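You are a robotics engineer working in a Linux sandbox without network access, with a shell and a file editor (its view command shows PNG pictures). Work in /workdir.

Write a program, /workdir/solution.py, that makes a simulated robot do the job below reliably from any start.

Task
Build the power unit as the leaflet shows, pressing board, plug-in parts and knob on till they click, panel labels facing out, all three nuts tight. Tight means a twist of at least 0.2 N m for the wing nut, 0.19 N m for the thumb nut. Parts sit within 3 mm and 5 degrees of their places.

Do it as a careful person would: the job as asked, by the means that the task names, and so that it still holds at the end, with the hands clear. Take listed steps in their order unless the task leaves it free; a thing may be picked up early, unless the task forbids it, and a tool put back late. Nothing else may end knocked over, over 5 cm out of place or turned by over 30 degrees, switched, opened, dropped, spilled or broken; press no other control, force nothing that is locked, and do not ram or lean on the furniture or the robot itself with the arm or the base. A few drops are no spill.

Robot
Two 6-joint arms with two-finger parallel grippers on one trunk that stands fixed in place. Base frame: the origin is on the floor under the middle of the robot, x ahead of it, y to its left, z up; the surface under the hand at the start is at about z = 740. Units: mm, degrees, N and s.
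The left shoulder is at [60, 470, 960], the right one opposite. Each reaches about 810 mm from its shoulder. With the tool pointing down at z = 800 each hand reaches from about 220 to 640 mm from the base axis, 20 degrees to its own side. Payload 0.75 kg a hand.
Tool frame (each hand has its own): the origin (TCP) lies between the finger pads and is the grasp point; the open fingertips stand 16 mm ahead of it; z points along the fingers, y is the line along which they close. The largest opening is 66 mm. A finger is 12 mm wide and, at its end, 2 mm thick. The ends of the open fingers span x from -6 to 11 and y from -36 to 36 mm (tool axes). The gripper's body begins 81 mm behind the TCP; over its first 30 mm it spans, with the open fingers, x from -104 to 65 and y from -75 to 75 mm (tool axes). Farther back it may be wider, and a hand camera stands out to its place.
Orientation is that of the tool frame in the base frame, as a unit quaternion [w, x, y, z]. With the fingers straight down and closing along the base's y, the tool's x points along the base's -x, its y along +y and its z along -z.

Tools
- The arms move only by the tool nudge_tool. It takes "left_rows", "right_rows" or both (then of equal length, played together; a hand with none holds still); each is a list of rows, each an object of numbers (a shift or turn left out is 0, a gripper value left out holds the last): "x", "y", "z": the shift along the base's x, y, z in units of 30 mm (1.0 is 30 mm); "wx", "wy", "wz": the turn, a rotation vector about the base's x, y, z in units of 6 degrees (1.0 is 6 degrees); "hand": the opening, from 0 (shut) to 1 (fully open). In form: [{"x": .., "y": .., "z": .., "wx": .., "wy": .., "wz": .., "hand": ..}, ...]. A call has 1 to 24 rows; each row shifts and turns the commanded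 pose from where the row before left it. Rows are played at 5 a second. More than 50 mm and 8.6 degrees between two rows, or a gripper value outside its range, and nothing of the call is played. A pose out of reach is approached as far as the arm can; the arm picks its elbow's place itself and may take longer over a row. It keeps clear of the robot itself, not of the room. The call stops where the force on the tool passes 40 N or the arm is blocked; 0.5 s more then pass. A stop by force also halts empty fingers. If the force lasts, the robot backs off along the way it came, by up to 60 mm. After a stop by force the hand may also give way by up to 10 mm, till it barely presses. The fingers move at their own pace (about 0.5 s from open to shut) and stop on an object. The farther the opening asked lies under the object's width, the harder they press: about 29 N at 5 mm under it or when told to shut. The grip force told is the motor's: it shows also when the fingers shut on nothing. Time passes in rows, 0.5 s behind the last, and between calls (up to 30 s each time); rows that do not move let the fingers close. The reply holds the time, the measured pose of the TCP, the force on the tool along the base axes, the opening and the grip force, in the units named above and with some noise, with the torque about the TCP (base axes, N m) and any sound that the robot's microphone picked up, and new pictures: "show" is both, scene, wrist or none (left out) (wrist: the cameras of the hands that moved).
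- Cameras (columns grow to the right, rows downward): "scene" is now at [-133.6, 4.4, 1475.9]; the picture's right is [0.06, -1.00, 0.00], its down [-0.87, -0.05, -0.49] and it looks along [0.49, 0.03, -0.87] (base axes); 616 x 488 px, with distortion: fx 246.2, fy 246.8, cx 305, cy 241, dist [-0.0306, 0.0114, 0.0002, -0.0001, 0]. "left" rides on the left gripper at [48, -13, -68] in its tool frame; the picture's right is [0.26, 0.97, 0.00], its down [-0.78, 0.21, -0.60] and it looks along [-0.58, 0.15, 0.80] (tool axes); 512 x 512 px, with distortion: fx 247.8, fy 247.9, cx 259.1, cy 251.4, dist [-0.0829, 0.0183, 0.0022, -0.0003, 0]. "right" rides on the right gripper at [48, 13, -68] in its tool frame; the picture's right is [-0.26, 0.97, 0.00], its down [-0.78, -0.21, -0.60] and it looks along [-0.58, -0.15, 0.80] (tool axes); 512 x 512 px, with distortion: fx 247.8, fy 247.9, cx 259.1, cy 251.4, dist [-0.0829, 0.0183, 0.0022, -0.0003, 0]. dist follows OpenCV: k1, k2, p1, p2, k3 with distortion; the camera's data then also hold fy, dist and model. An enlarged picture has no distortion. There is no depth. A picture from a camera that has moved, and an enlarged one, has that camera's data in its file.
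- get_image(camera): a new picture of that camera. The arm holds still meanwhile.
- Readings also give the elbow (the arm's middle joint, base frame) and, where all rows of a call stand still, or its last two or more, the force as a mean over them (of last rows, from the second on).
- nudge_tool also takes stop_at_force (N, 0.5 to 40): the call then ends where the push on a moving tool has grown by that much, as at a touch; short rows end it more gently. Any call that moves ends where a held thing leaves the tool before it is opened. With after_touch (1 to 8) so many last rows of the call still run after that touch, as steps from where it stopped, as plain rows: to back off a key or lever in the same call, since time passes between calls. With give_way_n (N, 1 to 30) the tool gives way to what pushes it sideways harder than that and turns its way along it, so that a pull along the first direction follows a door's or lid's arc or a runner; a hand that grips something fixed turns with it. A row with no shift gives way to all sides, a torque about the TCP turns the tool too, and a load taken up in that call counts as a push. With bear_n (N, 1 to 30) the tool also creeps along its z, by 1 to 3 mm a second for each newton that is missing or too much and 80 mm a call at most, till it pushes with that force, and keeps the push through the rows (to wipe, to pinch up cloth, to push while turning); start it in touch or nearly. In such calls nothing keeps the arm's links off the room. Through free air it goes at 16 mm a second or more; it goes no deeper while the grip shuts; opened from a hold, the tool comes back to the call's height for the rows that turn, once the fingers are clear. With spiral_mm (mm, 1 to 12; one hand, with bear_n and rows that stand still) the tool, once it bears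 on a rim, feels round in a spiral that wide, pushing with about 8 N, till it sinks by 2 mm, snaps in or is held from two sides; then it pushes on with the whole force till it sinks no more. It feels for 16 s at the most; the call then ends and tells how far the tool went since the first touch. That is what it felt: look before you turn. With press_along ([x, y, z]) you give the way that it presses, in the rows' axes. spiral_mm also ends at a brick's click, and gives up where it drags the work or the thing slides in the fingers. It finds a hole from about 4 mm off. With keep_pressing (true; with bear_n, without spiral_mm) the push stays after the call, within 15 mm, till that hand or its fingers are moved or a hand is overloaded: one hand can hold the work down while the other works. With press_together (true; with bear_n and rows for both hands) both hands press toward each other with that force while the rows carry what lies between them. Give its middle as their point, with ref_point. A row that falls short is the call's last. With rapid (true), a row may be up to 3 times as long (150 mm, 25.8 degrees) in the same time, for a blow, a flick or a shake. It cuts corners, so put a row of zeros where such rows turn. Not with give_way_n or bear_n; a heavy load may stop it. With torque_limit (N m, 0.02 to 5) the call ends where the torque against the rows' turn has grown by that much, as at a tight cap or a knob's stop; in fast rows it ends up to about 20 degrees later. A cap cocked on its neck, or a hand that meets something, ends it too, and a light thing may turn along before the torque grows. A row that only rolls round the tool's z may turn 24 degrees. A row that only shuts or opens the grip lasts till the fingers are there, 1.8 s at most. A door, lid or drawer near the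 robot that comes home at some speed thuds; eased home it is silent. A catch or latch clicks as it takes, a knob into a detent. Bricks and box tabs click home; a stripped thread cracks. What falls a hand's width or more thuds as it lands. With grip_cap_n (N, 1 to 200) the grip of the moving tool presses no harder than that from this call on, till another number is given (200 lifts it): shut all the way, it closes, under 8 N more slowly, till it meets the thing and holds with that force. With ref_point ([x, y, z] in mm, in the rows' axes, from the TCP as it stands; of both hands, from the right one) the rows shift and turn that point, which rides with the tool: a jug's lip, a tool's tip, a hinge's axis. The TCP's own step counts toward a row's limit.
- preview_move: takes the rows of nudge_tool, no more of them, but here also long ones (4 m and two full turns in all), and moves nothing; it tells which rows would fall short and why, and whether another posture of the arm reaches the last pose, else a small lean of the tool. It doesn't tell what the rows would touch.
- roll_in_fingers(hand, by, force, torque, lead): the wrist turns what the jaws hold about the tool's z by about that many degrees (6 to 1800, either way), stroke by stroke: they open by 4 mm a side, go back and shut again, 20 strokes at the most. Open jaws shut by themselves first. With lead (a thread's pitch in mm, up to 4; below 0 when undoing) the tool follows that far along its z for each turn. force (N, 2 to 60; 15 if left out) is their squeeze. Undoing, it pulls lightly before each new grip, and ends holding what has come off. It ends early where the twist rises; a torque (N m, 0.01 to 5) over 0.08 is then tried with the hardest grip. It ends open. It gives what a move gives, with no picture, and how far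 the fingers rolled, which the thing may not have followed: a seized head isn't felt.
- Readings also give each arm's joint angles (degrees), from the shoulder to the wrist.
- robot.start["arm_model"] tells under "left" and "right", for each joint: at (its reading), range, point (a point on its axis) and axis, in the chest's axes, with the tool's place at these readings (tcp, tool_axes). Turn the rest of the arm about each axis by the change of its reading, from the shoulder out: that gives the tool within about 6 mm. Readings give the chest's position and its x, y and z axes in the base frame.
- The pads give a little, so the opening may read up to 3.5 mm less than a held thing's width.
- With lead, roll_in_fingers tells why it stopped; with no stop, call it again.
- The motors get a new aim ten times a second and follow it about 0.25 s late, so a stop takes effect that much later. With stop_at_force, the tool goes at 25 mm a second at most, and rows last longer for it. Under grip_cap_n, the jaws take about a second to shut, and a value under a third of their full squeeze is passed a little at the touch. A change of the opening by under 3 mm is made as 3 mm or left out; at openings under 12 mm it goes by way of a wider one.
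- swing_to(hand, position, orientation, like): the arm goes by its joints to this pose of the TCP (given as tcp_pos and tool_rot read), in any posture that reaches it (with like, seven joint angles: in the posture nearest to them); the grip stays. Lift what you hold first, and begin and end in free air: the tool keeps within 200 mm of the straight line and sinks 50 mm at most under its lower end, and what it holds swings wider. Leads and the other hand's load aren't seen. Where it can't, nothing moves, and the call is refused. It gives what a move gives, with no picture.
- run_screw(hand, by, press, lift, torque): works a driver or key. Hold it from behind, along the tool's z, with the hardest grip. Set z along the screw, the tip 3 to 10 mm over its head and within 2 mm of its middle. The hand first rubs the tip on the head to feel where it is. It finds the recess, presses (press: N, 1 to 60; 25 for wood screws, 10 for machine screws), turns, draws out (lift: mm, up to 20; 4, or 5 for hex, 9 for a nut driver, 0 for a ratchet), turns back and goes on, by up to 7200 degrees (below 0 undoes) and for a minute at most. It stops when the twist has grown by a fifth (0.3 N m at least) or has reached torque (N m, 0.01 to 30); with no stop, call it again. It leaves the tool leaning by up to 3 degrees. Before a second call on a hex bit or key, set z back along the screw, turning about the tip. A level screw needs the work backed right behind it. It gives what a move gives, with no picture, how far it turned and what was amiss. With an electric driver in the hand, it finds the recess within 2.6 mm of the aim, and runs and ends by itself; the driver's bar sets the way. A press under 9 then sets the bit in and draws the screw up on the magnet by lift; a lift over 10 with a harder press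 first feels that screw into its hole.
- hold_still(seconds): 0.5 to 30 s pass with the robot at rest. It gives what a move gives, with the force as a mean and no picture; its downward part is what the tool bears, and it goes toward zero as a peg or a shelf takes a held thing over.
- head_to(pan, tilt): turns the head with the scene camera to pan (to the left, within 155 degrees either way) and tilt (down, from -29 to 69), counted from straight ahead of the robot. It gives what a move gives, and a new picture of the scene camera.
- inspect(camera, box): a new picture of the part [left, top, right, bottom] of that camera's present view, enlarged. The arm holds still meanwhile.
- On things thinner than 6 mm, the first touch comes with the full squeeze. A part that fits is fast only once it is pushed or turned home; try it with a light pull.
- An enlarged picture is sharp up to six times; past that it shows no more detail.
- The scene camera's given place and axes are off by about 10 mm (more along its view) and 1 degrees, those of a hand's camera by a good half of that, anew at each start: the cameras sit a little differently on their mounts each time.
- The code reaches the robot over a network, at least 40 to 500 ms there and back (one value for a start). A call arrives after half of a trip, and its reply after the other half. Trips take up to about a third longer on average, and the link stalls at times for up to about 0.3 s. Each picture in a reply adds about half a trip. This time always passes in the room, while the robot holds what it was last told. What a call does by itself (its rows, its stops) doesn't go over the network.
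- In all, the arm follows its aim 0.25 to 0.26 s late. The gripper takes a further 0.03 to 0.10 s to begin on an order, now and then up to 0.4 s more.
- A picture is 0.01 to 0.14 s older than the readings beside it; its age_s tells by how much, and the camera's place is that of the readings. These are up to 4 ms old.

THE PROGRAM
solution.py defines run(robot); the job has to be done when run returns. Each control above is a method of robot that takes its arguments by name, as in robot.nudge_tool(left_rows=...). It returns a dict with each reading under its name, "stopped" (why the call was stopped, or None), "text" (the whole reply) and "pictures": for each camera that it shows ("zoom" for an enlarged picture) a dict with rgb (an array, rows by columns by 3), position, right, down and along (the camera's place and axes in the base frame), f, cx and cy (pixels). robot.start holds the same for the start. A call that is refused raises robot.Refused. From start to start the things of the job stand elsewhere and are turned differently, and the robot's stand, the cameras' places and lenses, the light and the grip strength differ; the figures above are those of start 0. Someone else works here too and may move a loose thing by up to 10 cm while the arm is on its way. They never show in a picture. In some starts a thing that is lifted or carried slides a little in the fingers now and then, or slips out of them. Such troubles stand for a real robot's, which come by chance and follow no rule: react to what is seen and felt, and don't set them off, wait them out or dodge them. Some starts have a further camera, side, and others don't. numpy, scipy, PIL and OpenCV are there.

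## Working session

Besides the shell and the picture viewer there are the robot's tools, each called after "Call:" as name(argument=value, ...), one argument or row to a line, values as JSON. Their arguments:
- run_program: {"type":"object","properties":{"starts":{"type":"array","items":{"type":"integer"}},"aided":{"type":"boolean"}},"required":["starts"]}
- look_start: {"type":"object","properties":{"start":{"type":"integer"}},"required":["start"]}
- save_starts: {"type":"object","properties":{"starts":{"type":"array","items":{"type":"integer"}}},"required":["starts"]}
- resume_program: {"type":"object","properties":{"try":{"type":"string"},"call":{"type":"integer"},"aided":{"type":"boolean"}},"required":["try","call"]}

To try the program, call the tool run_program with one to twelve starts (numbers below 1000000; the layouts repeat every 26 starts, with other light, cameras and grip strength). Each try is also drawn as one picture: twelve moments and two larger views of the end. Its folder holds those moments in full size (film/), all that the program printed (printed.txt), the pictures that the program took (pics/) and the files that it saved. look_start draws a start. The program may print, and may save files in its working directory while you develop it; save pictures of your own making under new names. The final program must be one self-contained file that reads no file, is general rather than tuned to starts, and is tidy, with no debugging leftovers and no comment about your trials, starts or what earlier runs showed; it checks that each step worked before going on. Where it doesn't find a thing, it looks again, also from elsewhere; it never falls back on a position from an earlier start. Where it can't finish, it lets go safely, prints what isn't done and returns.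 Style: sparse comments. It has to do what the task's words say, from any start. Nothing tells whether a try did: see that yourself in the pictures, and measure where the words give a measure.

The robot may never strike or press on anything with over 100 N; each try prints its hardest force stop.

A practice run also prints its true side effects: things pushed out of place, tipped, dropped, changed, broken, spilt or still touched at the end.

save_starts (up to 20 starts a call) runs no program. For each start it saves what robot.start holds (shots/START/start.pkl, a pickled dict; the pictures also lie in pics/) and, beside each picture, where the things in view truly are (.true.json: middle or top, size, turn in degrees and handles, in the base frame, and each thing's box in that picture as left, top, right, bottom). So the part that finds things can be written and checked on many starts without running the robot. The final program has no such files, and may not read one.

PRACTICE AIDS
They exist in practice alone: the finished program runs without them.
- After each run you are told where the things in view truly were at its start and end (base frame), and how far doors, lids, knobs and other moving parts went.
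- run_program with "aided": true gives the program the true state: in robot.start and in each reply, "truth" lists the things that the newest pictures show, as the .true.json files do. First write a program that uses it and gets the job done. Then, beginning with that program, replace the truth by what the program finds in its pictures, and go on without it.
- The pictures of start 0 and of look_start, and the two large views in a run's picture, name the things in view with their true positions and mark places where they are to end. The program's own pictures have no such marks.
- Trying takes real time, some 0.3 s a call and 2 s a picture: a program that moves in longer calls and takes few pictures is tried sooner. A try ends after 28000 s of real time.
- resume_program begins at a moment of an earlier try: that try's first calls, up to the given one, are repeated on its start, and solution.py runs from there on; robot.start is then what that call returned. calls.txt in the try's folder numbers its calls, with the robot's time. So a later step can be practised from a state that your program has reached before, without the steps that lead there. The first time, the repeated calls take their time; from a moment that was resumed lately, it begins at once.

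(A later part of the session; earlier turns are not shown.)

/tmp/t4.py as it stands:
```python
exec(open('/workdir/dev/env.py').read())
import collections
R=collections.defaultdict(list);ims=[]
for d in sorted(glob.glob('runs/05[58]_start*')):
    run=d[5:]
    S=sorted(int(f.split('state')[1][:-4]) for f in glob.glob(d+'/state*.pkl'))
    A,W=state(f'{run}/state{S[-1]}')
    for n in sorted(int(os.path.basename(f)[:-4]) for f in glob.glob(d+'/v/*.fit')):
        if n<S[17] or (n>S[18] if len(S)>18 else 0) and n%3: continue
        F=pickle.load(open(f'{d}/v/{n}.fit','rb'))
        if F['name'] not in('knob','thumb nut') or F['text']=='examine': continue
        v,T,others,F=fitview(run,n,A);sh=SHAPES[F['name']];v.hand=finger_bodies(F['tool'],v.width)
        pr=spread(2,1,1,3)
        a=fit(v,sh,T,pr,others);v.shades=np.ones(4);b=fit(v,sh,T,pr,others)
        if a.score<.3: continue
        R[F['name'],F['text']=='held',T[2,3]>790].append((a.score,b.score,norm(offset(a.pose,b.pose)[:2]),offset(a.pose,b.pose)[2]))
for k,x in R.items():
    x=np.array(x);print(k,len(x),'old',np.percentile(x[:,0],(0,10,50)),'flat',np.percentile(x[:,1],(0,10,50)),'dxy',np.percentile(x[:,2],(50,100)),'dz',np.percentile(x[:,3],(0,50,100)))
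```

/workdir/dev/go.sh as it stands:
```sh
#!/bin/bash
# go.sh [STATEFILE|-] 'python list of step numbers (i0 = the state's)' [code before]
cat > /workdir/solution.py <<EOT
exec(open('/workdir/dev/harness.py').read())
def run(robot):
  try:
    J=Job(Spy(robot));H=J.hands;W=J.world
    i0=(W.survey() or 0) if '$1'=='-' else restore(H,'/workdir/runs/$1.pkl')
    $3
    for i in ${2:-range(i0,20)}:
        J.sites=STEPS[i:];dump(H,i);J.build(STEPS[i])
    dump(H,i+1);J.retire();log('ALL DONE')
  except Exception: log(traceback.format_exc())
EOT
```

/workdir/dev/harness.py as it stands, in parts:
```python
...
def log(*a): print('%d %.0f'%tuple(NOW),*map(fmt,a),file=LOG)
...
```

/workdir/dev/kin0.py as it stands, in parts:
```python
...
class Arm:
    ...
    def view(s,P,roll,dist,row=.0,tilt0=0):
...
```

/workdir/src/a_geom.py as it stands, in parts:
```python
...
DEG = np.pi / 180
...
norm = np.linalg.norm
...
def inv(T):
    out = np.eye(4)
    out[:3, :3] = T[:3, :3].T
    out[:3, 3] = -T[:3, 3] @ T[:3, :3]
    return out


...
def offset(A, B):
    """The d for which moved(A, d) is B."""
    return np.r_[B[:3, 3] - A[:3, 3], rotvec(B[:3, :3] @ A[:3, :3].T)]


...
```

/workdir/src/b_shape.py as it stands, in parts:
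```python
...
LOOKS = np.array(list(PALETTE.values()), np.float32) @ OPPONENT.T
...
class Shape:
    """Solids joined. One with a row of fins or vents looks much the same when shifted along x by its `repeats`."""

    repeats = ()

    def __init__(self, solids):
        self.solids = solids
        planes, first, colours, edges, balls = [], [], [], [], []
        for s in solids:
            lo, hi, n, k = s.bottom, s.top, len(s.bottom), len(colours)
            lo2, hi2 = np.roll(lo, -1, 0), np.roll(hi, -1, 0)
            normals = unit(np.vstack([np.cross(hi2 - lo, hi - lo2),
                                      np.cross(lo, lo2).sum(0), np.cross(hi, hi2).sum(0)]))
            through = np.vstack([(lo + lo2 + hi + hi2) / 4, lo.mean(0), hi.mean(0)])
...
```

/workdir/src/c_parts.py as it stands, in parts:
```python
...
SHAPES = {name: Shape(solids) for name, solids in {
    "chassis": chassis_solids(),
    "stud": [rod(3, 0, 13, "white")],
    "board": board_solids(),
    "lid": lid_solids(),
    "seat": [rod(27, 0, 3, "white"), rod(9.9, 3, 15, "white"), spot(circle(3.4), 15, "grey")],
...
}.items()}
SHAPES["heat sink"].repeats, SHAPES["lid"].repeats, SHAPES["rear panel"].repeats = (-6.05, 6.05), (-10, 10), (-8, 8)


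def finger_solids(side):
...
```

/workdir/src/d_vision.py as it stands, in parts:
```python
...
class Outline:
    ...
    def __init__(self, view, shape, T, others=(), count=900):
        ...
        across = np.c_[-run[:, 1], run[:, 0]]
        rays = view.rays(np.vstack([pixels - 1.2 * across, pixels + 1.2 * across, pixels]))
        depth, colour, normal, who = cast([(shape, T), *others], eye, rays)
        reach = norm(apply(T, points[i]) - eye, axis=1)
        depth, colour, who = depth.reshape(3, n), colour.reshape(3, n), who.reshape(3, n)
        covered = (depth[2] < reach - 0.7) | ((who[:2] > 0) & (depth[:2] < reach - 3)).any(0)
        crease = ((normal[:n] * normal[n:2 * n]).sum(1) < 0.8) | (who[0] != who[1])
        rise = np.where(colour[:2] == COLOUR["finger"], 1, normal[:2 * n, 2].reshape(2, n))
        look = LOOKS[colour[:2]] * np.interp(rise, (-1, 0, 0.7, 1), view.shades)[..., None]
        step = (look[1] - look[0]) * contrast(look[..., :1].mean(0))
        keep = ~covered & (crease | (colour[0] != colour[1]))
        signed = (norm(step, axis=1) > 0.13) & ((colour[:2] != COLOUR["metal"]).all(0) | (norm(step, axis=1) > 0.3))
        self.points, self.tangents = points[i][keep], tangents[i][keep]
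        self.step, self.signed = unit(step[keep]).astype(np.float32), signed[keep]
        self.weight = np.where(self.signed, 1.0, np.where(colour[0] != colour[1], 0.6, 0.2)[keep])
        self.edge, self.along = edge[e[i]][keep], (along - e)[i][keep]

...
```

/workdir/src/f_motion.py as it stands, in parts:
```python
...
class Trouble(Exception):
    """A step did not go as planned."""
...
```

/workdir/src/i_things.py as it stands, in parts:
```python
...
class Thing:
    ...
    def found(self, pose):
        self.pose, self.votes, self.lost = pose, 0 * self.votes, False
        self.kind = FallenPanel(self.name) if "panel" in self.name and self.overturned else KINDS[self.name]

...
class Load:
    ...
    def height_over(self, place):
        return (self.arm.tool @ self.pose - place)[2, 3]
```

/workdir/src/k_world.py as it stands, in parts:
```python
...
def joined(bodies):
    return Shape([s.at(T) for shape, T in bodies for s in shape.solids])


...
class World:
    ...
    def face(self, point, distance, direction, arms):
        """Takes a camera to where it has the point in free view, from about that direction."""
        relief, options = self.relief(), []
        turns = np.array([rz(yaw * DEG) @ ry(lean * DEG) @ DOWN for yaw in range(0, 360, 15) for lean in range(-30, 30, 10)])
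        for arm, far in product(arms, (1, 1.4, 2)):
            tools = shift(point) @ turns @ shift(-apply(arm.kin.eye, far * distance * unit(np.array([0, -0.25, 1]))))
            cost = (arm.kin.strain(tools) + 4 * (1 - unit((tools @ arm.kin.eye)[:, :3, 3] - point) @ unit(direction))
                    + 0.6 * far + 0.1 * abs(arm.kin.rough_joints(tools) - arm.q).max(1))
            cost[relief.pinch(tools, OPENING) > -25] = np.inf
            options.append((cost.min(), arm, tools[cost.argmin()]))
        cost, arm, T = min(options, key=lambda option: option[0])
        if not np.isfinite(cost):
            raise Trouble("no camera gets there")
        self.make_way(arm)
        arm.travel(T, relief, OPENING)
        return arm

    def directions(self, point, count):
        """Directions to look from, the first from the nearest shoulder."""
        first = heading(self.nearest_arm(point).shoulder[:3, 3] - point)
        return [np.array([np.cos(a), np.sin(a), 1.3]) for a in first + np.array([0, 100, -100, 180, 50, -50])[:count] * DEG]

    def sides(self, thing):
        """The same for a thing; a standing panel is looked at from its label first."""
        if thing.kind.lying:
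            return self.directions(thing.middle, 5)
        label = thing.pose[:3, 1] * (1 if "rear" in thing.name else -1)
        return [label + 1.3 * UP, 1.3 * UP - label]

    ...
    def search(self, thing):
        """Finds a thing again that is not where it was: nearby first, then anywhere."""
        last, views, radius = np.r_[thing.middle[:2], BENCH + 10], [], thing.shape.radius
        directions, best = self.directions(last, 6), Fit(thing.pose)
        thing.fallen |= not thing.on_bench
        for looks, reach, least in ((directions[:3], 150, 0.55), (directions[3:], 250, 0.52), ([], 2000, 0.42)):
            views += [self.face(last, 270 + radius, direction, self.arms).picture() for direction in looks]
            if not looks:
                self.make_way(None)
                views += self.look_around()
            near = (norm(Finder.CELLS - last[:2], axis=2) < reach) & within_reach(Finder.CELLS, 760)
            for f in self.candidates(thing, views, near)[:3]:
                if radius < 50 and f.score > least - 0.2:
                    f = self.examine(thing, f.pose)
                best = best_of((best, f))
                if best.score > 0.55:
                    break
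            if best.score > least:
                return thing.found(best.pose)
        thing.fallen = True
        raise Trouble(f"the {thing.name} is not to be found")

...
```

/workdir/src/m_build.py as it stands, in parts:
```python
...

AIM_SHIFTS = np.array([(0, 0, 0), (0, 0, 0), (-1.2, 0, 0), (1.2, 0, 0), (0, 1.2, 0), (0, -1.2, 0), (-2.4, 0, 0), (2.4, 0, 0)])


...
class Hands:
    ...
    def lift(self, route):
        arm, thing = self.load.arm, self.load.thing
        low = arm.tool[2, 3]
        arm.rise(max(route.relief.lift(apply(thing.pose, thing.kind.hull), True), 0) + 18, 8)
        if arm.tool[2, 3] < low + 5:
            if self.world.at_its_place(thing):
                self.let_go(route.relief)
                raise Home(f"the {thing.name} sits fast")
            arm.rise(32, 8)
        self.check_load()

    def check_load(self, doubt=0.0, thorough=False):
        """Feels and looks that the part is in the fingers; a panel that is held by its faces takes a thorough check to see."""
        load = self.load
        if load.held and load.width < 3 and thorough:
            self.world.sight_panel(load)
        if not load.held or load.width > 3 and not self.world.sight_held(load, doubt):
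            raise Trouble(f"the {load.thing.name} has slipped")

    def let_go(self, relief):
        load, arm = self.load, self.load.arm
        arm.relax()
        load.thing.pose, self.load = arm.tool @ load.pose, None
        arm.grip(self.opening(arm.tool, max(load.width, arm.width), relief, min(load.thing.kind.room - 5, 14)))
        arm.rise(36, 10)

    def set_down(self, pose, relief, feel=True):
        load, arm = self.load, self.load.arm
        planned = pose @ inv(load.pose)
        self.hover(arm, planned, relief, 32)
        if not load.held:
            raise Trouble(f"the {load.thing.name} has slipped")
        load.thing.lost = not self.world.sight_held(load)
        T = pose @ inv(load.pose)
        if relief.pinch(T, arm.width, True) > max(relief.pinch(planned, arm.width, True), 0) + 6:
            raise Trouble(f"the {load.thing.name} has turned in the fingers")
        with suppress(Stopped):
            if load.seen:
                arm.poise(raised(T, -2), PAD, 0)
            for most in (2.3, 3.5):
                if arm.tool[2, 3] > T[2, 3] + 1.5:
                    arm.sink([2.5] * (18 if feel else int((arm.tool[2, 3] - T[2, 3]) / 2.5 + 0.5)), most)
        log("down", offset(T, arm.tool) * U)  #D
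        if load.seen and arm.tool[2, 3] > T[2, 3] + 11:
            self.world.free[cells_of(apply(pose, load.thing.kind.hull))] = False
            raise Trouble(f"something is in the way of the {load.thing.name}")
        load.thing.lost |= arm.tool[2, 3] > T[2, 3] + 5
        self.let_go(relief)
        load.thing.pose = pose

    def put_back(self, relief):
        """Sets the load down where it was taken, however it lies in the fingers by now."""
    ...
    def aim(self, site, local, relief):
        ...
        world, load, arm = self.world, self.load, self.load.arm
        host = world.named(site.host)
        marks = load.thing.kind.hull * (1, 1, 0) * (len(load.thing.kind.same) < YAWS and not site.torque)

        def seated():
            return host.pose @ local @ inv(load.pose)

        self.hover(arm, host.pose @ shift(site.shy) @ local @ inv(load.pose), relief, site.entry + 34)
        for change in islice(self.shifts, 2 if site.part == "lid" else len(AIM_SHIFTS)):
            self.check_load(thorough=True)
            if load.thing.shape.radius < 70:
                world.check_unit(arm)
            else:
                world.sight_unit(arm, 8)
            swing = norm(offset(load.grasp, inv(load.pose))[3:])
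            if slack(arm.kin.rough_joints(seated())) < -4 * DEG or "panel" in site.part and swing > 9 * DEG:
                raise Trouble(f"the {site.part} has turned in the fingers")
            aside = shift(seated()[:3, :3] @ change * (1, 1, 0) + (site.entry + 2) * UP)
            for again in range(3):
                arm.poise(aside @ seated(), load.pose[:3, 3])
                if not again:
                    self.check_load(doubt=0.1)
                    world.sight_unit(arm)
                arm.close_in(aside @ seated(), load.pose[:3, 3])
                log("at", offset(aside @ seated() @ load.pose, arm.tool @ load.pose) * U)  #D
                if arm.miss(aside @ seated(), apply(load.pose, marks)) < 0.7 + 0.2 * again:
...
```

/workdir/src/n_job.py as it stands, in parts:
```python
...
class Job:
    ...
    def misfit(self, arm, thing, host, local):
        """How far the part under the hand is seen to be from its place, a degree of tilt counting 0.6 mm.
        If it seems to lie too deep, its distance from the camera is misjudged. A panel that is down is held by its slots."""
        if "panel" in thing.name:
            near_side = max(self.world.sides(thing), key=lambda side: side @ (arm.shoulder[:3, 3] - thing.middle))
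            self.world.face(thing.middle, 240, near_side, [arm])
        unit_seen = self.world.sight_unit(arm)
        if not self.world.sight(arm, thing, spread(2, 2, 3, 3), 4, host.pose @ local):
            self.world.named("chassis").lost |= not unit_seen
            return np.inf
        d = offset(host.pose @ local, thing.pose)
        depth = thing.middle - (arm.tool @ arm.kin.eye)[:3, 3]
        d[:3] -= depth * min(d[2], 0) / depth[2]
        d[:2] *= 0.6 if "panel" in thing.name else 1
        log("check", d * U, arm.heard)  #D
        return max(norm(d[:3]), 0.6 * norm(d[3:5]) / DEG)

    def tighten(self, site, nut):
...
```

```bash
cd /workdir && sed -i 's/^        if a.score<.3: continue/        if a.score<.3: continue\n        if b.score<.5: print(run,n,F["name"],F["text"],round(a.score,2),round(b.score,2))/' /tmp/t4.py && python3 /tmp/t4.py | grep -v "^(" ; for s in "402 985 1010" "408 715 760" "411 56 70"; do set -- $s; echo == $1; awk -v a=$2 -v b=$3 '$1>=a && $1<=b' runs/058_start$1/log.txt | grep -v "votes\|evidence\|^56 " | cut -c1-150; done; awk '$1>=736 && $1<=741' runs/058_start408/trace.txt
```

```text
055_start395 1662 thumb nut held 0.49 0.46
058_start406 1490 knob held 0.55 0.33
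058_start406 1495 knob knob 0.49 0.28
== 402
985 1209 held 0.48 471 [0.0 0.0 0.0 -0.0 -0.0 0.0] 38.80
987 1212 down [-2.9 -2.3 -0.1 -0.7 0.5 0.2]
990 1216 == pick terminal block 0.02 left 14 0.81
993 1223 sight terminal block 0.60 0.85 513 [-4.6 -4.2 0.3 0.1 -0.1 0.2]
997 1227 at [0.3 -0.0 0.5 -0.0 0.1 0.3]
998 1228 grip 0.00 20.50
999 1230 !!! TROUBLE a poor grip on the terminal block
1001 1232 == pick terminal block 0.02 left 14 0.82
1003 1233 sight terminal block 0.00 0.03 451 [0.0 0.0 0.0 0.0 0.0 0.0]
1003 1233 !!! TROUBLE the terminal block is not where it was
== 408
715 1148 down [-0.1 2.3 0.6 0.2 -0.5 0.4]
718 1152 == pick heat sink 0.03 left 30 0.81
720 1156 sight heat sink 0.86 0.81 655 [-0.7 2.5 0.6 -0.0 -0.0 0.7]
724 1162 at [-0.2 0.3 0.8 0.4 0.2 0.4]
725 1164 grip 29.00 33.10
727 1165 held 0.96 669 [-0.2 0.1 0.3 -0.2 -0.1 0.4] 29.00
727 1165 put 0.03 True [543.1 202.4 753.9]
729 1169 held 0.89 668 [-0.0 -0.0 -0.0 0.0 -0.0 -0.0] 29.00
730 1169 unit 0.83 501 [-0.1 0.1 0.1 0.0 -0.1 0.0]
733 1173 held 0.75 669 [-0.0 0.0 -0.0 0.0 -0.0 -0.0] 29.00
734 1173 unit 0.77 490 [0.1 -0.1 -0.0 -0.1 0.0 -0.0]
735 1176 at [0.4 0.1 1.6 -0.1 0.1 -0.0]
739 1181 sunk [0.9 -0.5 1.1 -0.2 -0.0 -0.1]
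740 1182   TEXT stopped in row 4 (left hand): the force on the tool passed its limit at 40 N (the readings are from after the stop); the commanded pos
740 1182 !!! TROUBLE the left arm fell short (stopped in row 4 (left hand): the force on the tool passed its limit at 40 N (the readings are from afte
742 1185 == aside heat sink
742 1185 put 0.95 False [436.0 56.0 740.0]
745 1190 anchor [-17.6 0.4 -14.4 0.6 -5.3 -2.0]
745 1190 held 0.83 675 [-17.6 0.4 -14.4 0.6 -5.3 -2.0] 29.00
750 1198 down [-2.4 2.1 0.9 0.6 0.6 0.1]
753 1203 == pick heat sink 0.16 left 30 0.81
755 1204 sight heat sink 0.97 0.88 605 [-19.7 6.9 0.7 0.0 -0.1 -0.0]
755 1204 == pick heat sink 0.16 left 30 0.82
757 1206 sight heat sink 0.91 0.80 657 [0.4 -0.0 -0.1 0.2 -0.1 0.0]
== 411
58 111 sight seat 0.84 0.97 609 [1.2 -0.3 0.1 0.0 0.0 -2.3]
62 116 at [-0.2 0.1 -0.8 0.2 0.1 0.1]
63 117 grip 0.00 26.00
64 118 !!! TROUBLE a poor grip on the seat
66 121 == pick seat 0.35 left 20 0.81
68 122 sight seat 0.01 0.23 615 [13.3 -7.7 0.6 -0.0 -0.0 -0.2]
68 122 !!! TROUBLE the seat is not where it was
736 l 1 [-0.0 0.0 -3.0] [543.5 203.6 781.0] [-29.2 52.0 58.2 -0.0 68.6 50.5] [2.2 -2.8 2.0] 29.0
737 l 1 [-0.0 0.0 -3.0] [542.9 203.5 777.2] [-29.3 52.4 58.2 0.0 68.3 50.5] [1.5 -0.5 2.1] 29.0
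738 l 1 [-0.0 0.0 -3.0] [543.5 203.3 776.3] [-29.3 52.4 58.3 0.0 68.0 50.5] [4.4 -1.6 7.0] 29.0
739 l 1 [-0.0 0.0 -3.0] [543.7 203.2 776.1] [-29.3 52.4 58.3 0.0 67.9 50.5] [4.7 -2.6 11.2] 29.0
740 l 8 [1.0 0.1 2.3] [541.8 204.2 771.3] [-29.3 52.8 58.5 0.1 67.8 50.7] [2.5 -1.7 -1.6] 29.0
741 l 2 [0.0 0.0 0.0] [541.8 204.2 771.3] [-29.3 52.8 58.5 0.1 67.8 50.7] [3.8 -2.5 -1.7] 29.0
```

```bash
cd /workdir && python3 - <<'EOF'
def sub(p,old,new):
    s=open(p).read(); assert s.count(old)==1,(p,old); open(p,'w').write(s.replace(old,new))
sub('src/b_shape.py','''    """Solids joined. One with a row of fins or vents looks much the same when shifted along x by its `repeats`."""

    repeats = ()
''','''    """Solids joined. One with a row of fins or vents looks much the same when shifted along x by its `repeats`.
    Unless it is `glossy`, its sides look darker than its top."""

    repeats, glossy = (), False
''')
sub('src/d_vision.py','''        look = LOOKS[colour[:2]] * np.interp(rise, (-1, 0, 0.7, 1), view.shades)[..., None]
''','''        look = LOOKS[colour[:2]] * (1 if shape.glossy else np.interp(rise, (-1, 0, 0.7, 1), view.shades)[..., None])
''')
sub('src/c_parts.py','''(-10, 10), (-8, 8)
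''','''(-10, 10), (-8, 8)
SHAPES["knob"].glossy = SHAPES["thumb nut"].glossy = True
''')
sub('src/m_build.py','''AIM_SHIFTS = np.array([(0, 0, 0), (0, 0, 0), (-1.2, 0, 0), (1.2, 0, 0), (0, 1.2, 0), (0, -1.2, 0), (-2.4, 0, 0), (2.4, 0, 0)])
''','''AIM_SHIFTS = 1.2 * np.array([(0, 0), (0, 0), (-1, 0), (1, 0), (0, 1), (0, -1), (-2, 0), (2, 0),
                             (0, 0), (-1, 1), (1, -1), (-1, -1), (1, 1), (0, 0), (0, 2), (0, -2)])
''')
sub('src/m_build.py','''2 if site.part == "lid" else len(AIM_SHIFTS))''','''2 if site.part == "lid" else 8)''')
sub('src/m_build.py','''seated()[:3, :3] @ change * (1, 1, 0)''','''seated()[:3, :2] @ change * (1, 1, 0)''')
sub('src/m_build.py','''                self.check_load()
                if norm(offset(place''','''                self.check_load()
                if load.height_over(place) < -5:
                    load.pose = inv(arm.tool) @ place
                if norm(offset(place''')
sub('src/m_build.py','''        self.let_go(relief)
        thing.lost = True

    def look_ahead''','''        self.let_go(relief)
        thing.found(slot)

    def look_ahead''')
sub('src/k_world.py','''        thing.fallen |= not thing.on_bench
''','''        thing.fallen |= not thing.on_bench
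        if not thing.kind.lying:
            directions[:2] = self.sides(thing)
''')
sub('src/k_world.py','''        if not np.isfinite(cost):
            raise Trouble(f"the {thing.name} or its place is out of reach")''','''        if not np.isfinite(cost):
            thing.lost = True
            raise Trouble(f"the {thing.name} or its place is out of reach")''')
sub('src/n_job.py','''            self.world.face(thing.middle, 240, near_side, [arm])
''','''            self.world.face(thing.middle, 240, near_side, [arm])
            thing.votes[:] = 0
''')
sub('src/n_job.py','''        d[:2] *= 0.6 if "panel" in thing.name else 1
        log("check", d * U, arm.heard)  #D
        return max(norm(d[:3]), 0.6 * norm(d[3:5]) / DEG)
''','''        d *= (0.6, 0.6, 1, 1, 1, 0.6) if "panel" in thing.name else (1, 1, 1, 1, 1, 0)
        log("check", d * U, arm.heard)  #D
        return max(norm(d[:3]), 0.6 * norm(d[3:]) / DEG)
''')
EOF
python3 dev/lint.py; sed -n '/^def offset/,/^def /p;/^def moved/,/^def /p' src/a_geom.py
```

```text
attr? {'from_matrix', 'setter', 'askew', 'from_rotvec', 'as_rotvec', 'create_group', 'CELLS', 'SPREAD', 'CORNER'}
name? set() unused set()
2862 lines; long: 0
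def moved(T, d):
    """T shifted by d[:3] and turned about its own origin by d[3:], both in the outer axes."""
    out = turn(d[3:]) @ T
    out[:3, 3] = T[:3, 3] + d[:3]
    return out


def offset(A, B):
def offset(A, B):
    """The d for which moved(A, d) is B."""
    return np.r_[B[:3, 3] - A[:3, 3], rotvec(B[:3, :3] @ A[:3, :3].T)]


def about(point, T):
```

```bash
cd /workdir && bash dev/go.sh 058_start412/state1379 '[15]' "p=W.named('rear panel');T=p.pose;p.host=None;p.pose=T;ch=W.named('chassis');[a.picture() for a in H.arms];log('misfit',J.misfit(H.arms[0],p,ch,STEPS[15].pose));p.doubts=1;J.recover()"
```

```text
(no output)
```

Call:
resume_program(
  try="058_start412",
  call=1379,
)

```text
start 412: the program ran to its end; ended at 1955 s after 95 calls; force stops 0; side effects: none; picture: runs/059_start412/film.png
truly, at the start (base frame, mm): unit chassis middle [453.0, 154.0, 781.0], turned -89.0 degrees; white transformer seat middle [268.0, 219.0, 747.0], turned -101.0 degrees; ring transformer middle [269.0, 101.0, 755.0], turned -127.0 degrees; clamp disc middle [404.0, -164.0, 744.0], turned 48.0 degrees; case fan middle [480.0, -336.0, 765.0], turned 54.0 degrees; white front panel middle [490.0, 455.0, 775.0], turned -90.0 degrees; black rear panel middle [530.0, 455.0, 775.0], turned -90.0 degrees; unit lid middle [339.0, 453.0, 753.0], turned -100.0 degrees; main board middle [530.0, -121.0, 752.0], turned -83.0 degrees; blue capacitor middle [287.0, -236.0, 752.0], turned 150.0 degrees; blue capacitor middle [545.0, -293.0, 752.0], turned 149.0 degrees; yellow choke middle [588.0, 66.0, 751.0], turned 120.0 degrees; red relay middle [355.0, -372.0, 751.0], turned 152.0 degrees; black heat sink middle [412.0, -248.0,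 756.0], turned 179.0 degrees; white fuse middle [276.0, -75.0, 755.0], turned -90.0 degrees; white fuse middle [312.0, -75.0, 755.0], turned -90.0 degrees
truly, at the end (base frame, mm): unit chassis middle [423.0, 159.0, 781.0], turned -74.0 degrees; white transformer seat middle [447.0, 250.0, 753.0], turned -93.0 degrees; ring transformer middle [447.0, 249.0, 764.0], turned -133.0 degrees; clamp disc middle [448.0, 249.0, 783.0], turned 61.0 degrees; case fan middle [377.0, 229.0, 771.0], turned -74.0 degrees; white front panel middle [365.0, 143.0, 777.0], turned -74.0 degrees; black rear panel middle [509.0, 184.0, 777.0], turned -74.0 degrees; unit lid middle [339.0, 453.0, 753.0], turned -100.0 degrees; main board middle [447.0, 125.0, 764.0], turned -74.0 degrees; blue capacitor middle [435.0, 173.0, 776.0], turned -74.0 degrees; blue capacitor middle [472.0, 184.0, 776.0], turned -74.0 degrees; yellow choke middle [397.0, 160.0, 765.0], turned -74.0 degrees; red relay middle [405.0, 119.0, 770.0], turned -74.0 degrees; black heat sink middle [495.0, 103.0, 770.0], turned -74.0 degrees; white fuse middle [421.0, 72.0, 766.0], turned 106.0 degrees; white fuse middle [451.0, 81.0, 766.0], turned -74.0 degrees
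```

```bash
cd /workdir; cut -c1-170 runs/059_start412/log.txt | head -50
```

```text
1383 1755 unit 0.83 434 [-0.2 -0.0 0.1 -0.1 -0.0 -0.0]
1384 1755 sight rear panel 0.52 0.76 416 [-0.1 -0.0 0.1 -0.1 0.1 -0.0]
1384 1755 evidence [801.9 1038.1] [-71.6 80.5]
1384 1755 votes [388.3 0.0]
1384 1755 check [-0.1 -0.0 0.0 -0.5 1.2 107.9] 
1384 1755 misfit 64.74
1385 1757 #### STATE 15 rear panel
1385 1757 == pick rear panel 0.08 left 2 0.89
1387 1761 sight rear panel 0.34 0.62 593 [0.6 -7.3 0.1 0.0 -0.0 1.2]
1387 1761 !!! TROUBLE the rear panel is not where it was
1396 1779 search rear panel 0.84 0.84 [508.0 184.4 777.1] [0.0 0.0 10.0]
1398 1801 sight rear panel 0.87 0.79 372 [-0.1 -0.2 -0.1 0.0 -0.0 0.2]
1398 1801 evidence [1104.5 814.9] [139.9 -82.2]
1398 1801 votes [511.7 0.0]
1398 1801 == pick rear panel 0.08 left 2 0.83
1400 1805 sight rear panel 0.34 0.68 542 [-0.0 -0.3 -0.0 0.0 0.0 0.0]
1400 1805 !!! TROUBLE the rear panel is not where it was
1409 1823 search rear panel 0.84 0.84 [508.0 184.5 777.1] [-0.0 0.0 10.0]
1411 1846 sight rear panel 0.87 0.78 362 [-0.5 -0.2 -0.1 0.0 0.0 0.3]
1411 1846 evidence [1067.5 780.3] [129.8 -79.8]
1411 1846 votes [496.8 0.0]
1411 1846 == pick rear panel 0.08 left 2 0.83
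1413 1850 sight rear panel 0.33 0.61 572 [0.3 -0.4 -0.0 0.0 0.0 0.2]
1413 1850 !!! TROUBLE the rear panel is not where it was
1422 1868 search rear panel 0.85 0.85 [508.3 184.7 776.9] [0.1 0.0 10.0]
1424 1892 sight rear panel 0.86 0.80 354 [-0.2 -0.7 -0.2 0.0 -0.0 0.3]
1424 1892 evidence [1103.7 807.1] [140.1 -79.8]
1424 1892 votes [516.5 0.0]
1424 1892 == pick rear panel 0.08 left 2 0.91
1426 1896 sight rear panel 0.46 0.64 508 [-0.4 -0.1 0.0 -0.0 -0.0 -0.1]
1430 1900 at [-0.1 -0.8 0.9 0.1 0.0 -0.2]
1431 1902 grip 1.60 33.00
1432 1904 put 0.03 True [508.4 183.0 746.3]
1440 1918 panel 0.89 0.82 0.80 [0.3 -0.5 -1.1 0.7 0.6 -0.7] [-0.0 0.3 0.0 -0.4 -0.0 0.3]
1441 1918 unit 0.79 406 [-0.2 0.9 1.0 0.4 0.2 0.0]
1444 1922 unit 0.79 381 [-0.0 -0.3 -0.6 -0.1 0.1 0.1]
1445 1923 at [-0.7 -0.0 0.2 0.2 0.1 -0.1]
1449 1927 at [0.1 0.5 -0.6 -0.1 0.1 0.4]
1453 1932 at [-0.2 -0.2 -0.8 0.2 -0.4 -0.1]
1464 1942 sunk [0.5 -0.3 0.4 0.4 -0.6 0.2]
1470 1952 unit 0.81 412 [0.1 -0.5 -0.6 -0.3 -0.2 -0.1]
1471 1952 sight rear panel 0.94 0.82 412 [0.3 -0.4 -0.9 -0.7 0.5 -0.4]
1471 1952 evidence [1326.2 363.7] [196.3 -71.0]
1471 1952 votes [1229.8 0.0]
1471 1952 check [0.1 -0.2 0.0 0.0 0.2 -0.1] 
1471 1952 #### STATE 16 lid
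1472 1955 ALL DONE
```

```bash
cd /workdir && python3 dev/lint.py && cat dev/full.sh && wc -l src/*.py
```

```text
attr? {'as_rotvec', 'CELLS', 'from_rotvec', 'CORNER', 'from_matrix', 'askew', 'create_group', 'SPREAD', 'setter'}
name? set() unused set()
2862 lines; long: 0
#!/bin/bash
# the real program with logging, self-contained
cd /workdir
{ cat src/*.py; echo; echo "import glob,pickle,json,sys,time"; cat dev/vis.py; sed -n '5,$p' dev/env.py; sed -n '3,$p' dev/harness.py; cat <<EOT
TRIES=14;real=run
def run(robot):
  try: real(Spy(robot));log('ALL OVER')
  except Exception: log(traceback.format_exc());print('CRASH')
EOT
} > solution.py
   101 src/a_geom.py
   132 src/b_shape.py
   166 src/c_parts.py
   231 src/d_vision.py
   110 src/e_arm.py
   291 src/f_motion.py
   101 src/g_calibrate.py
   270 src/h_find.py
   239 src/i_things.py
   162 src/j_plan.py
   532 src/k_world.py
   341 src/m_build.py
   226 src/n_job.py
  2902 total
```

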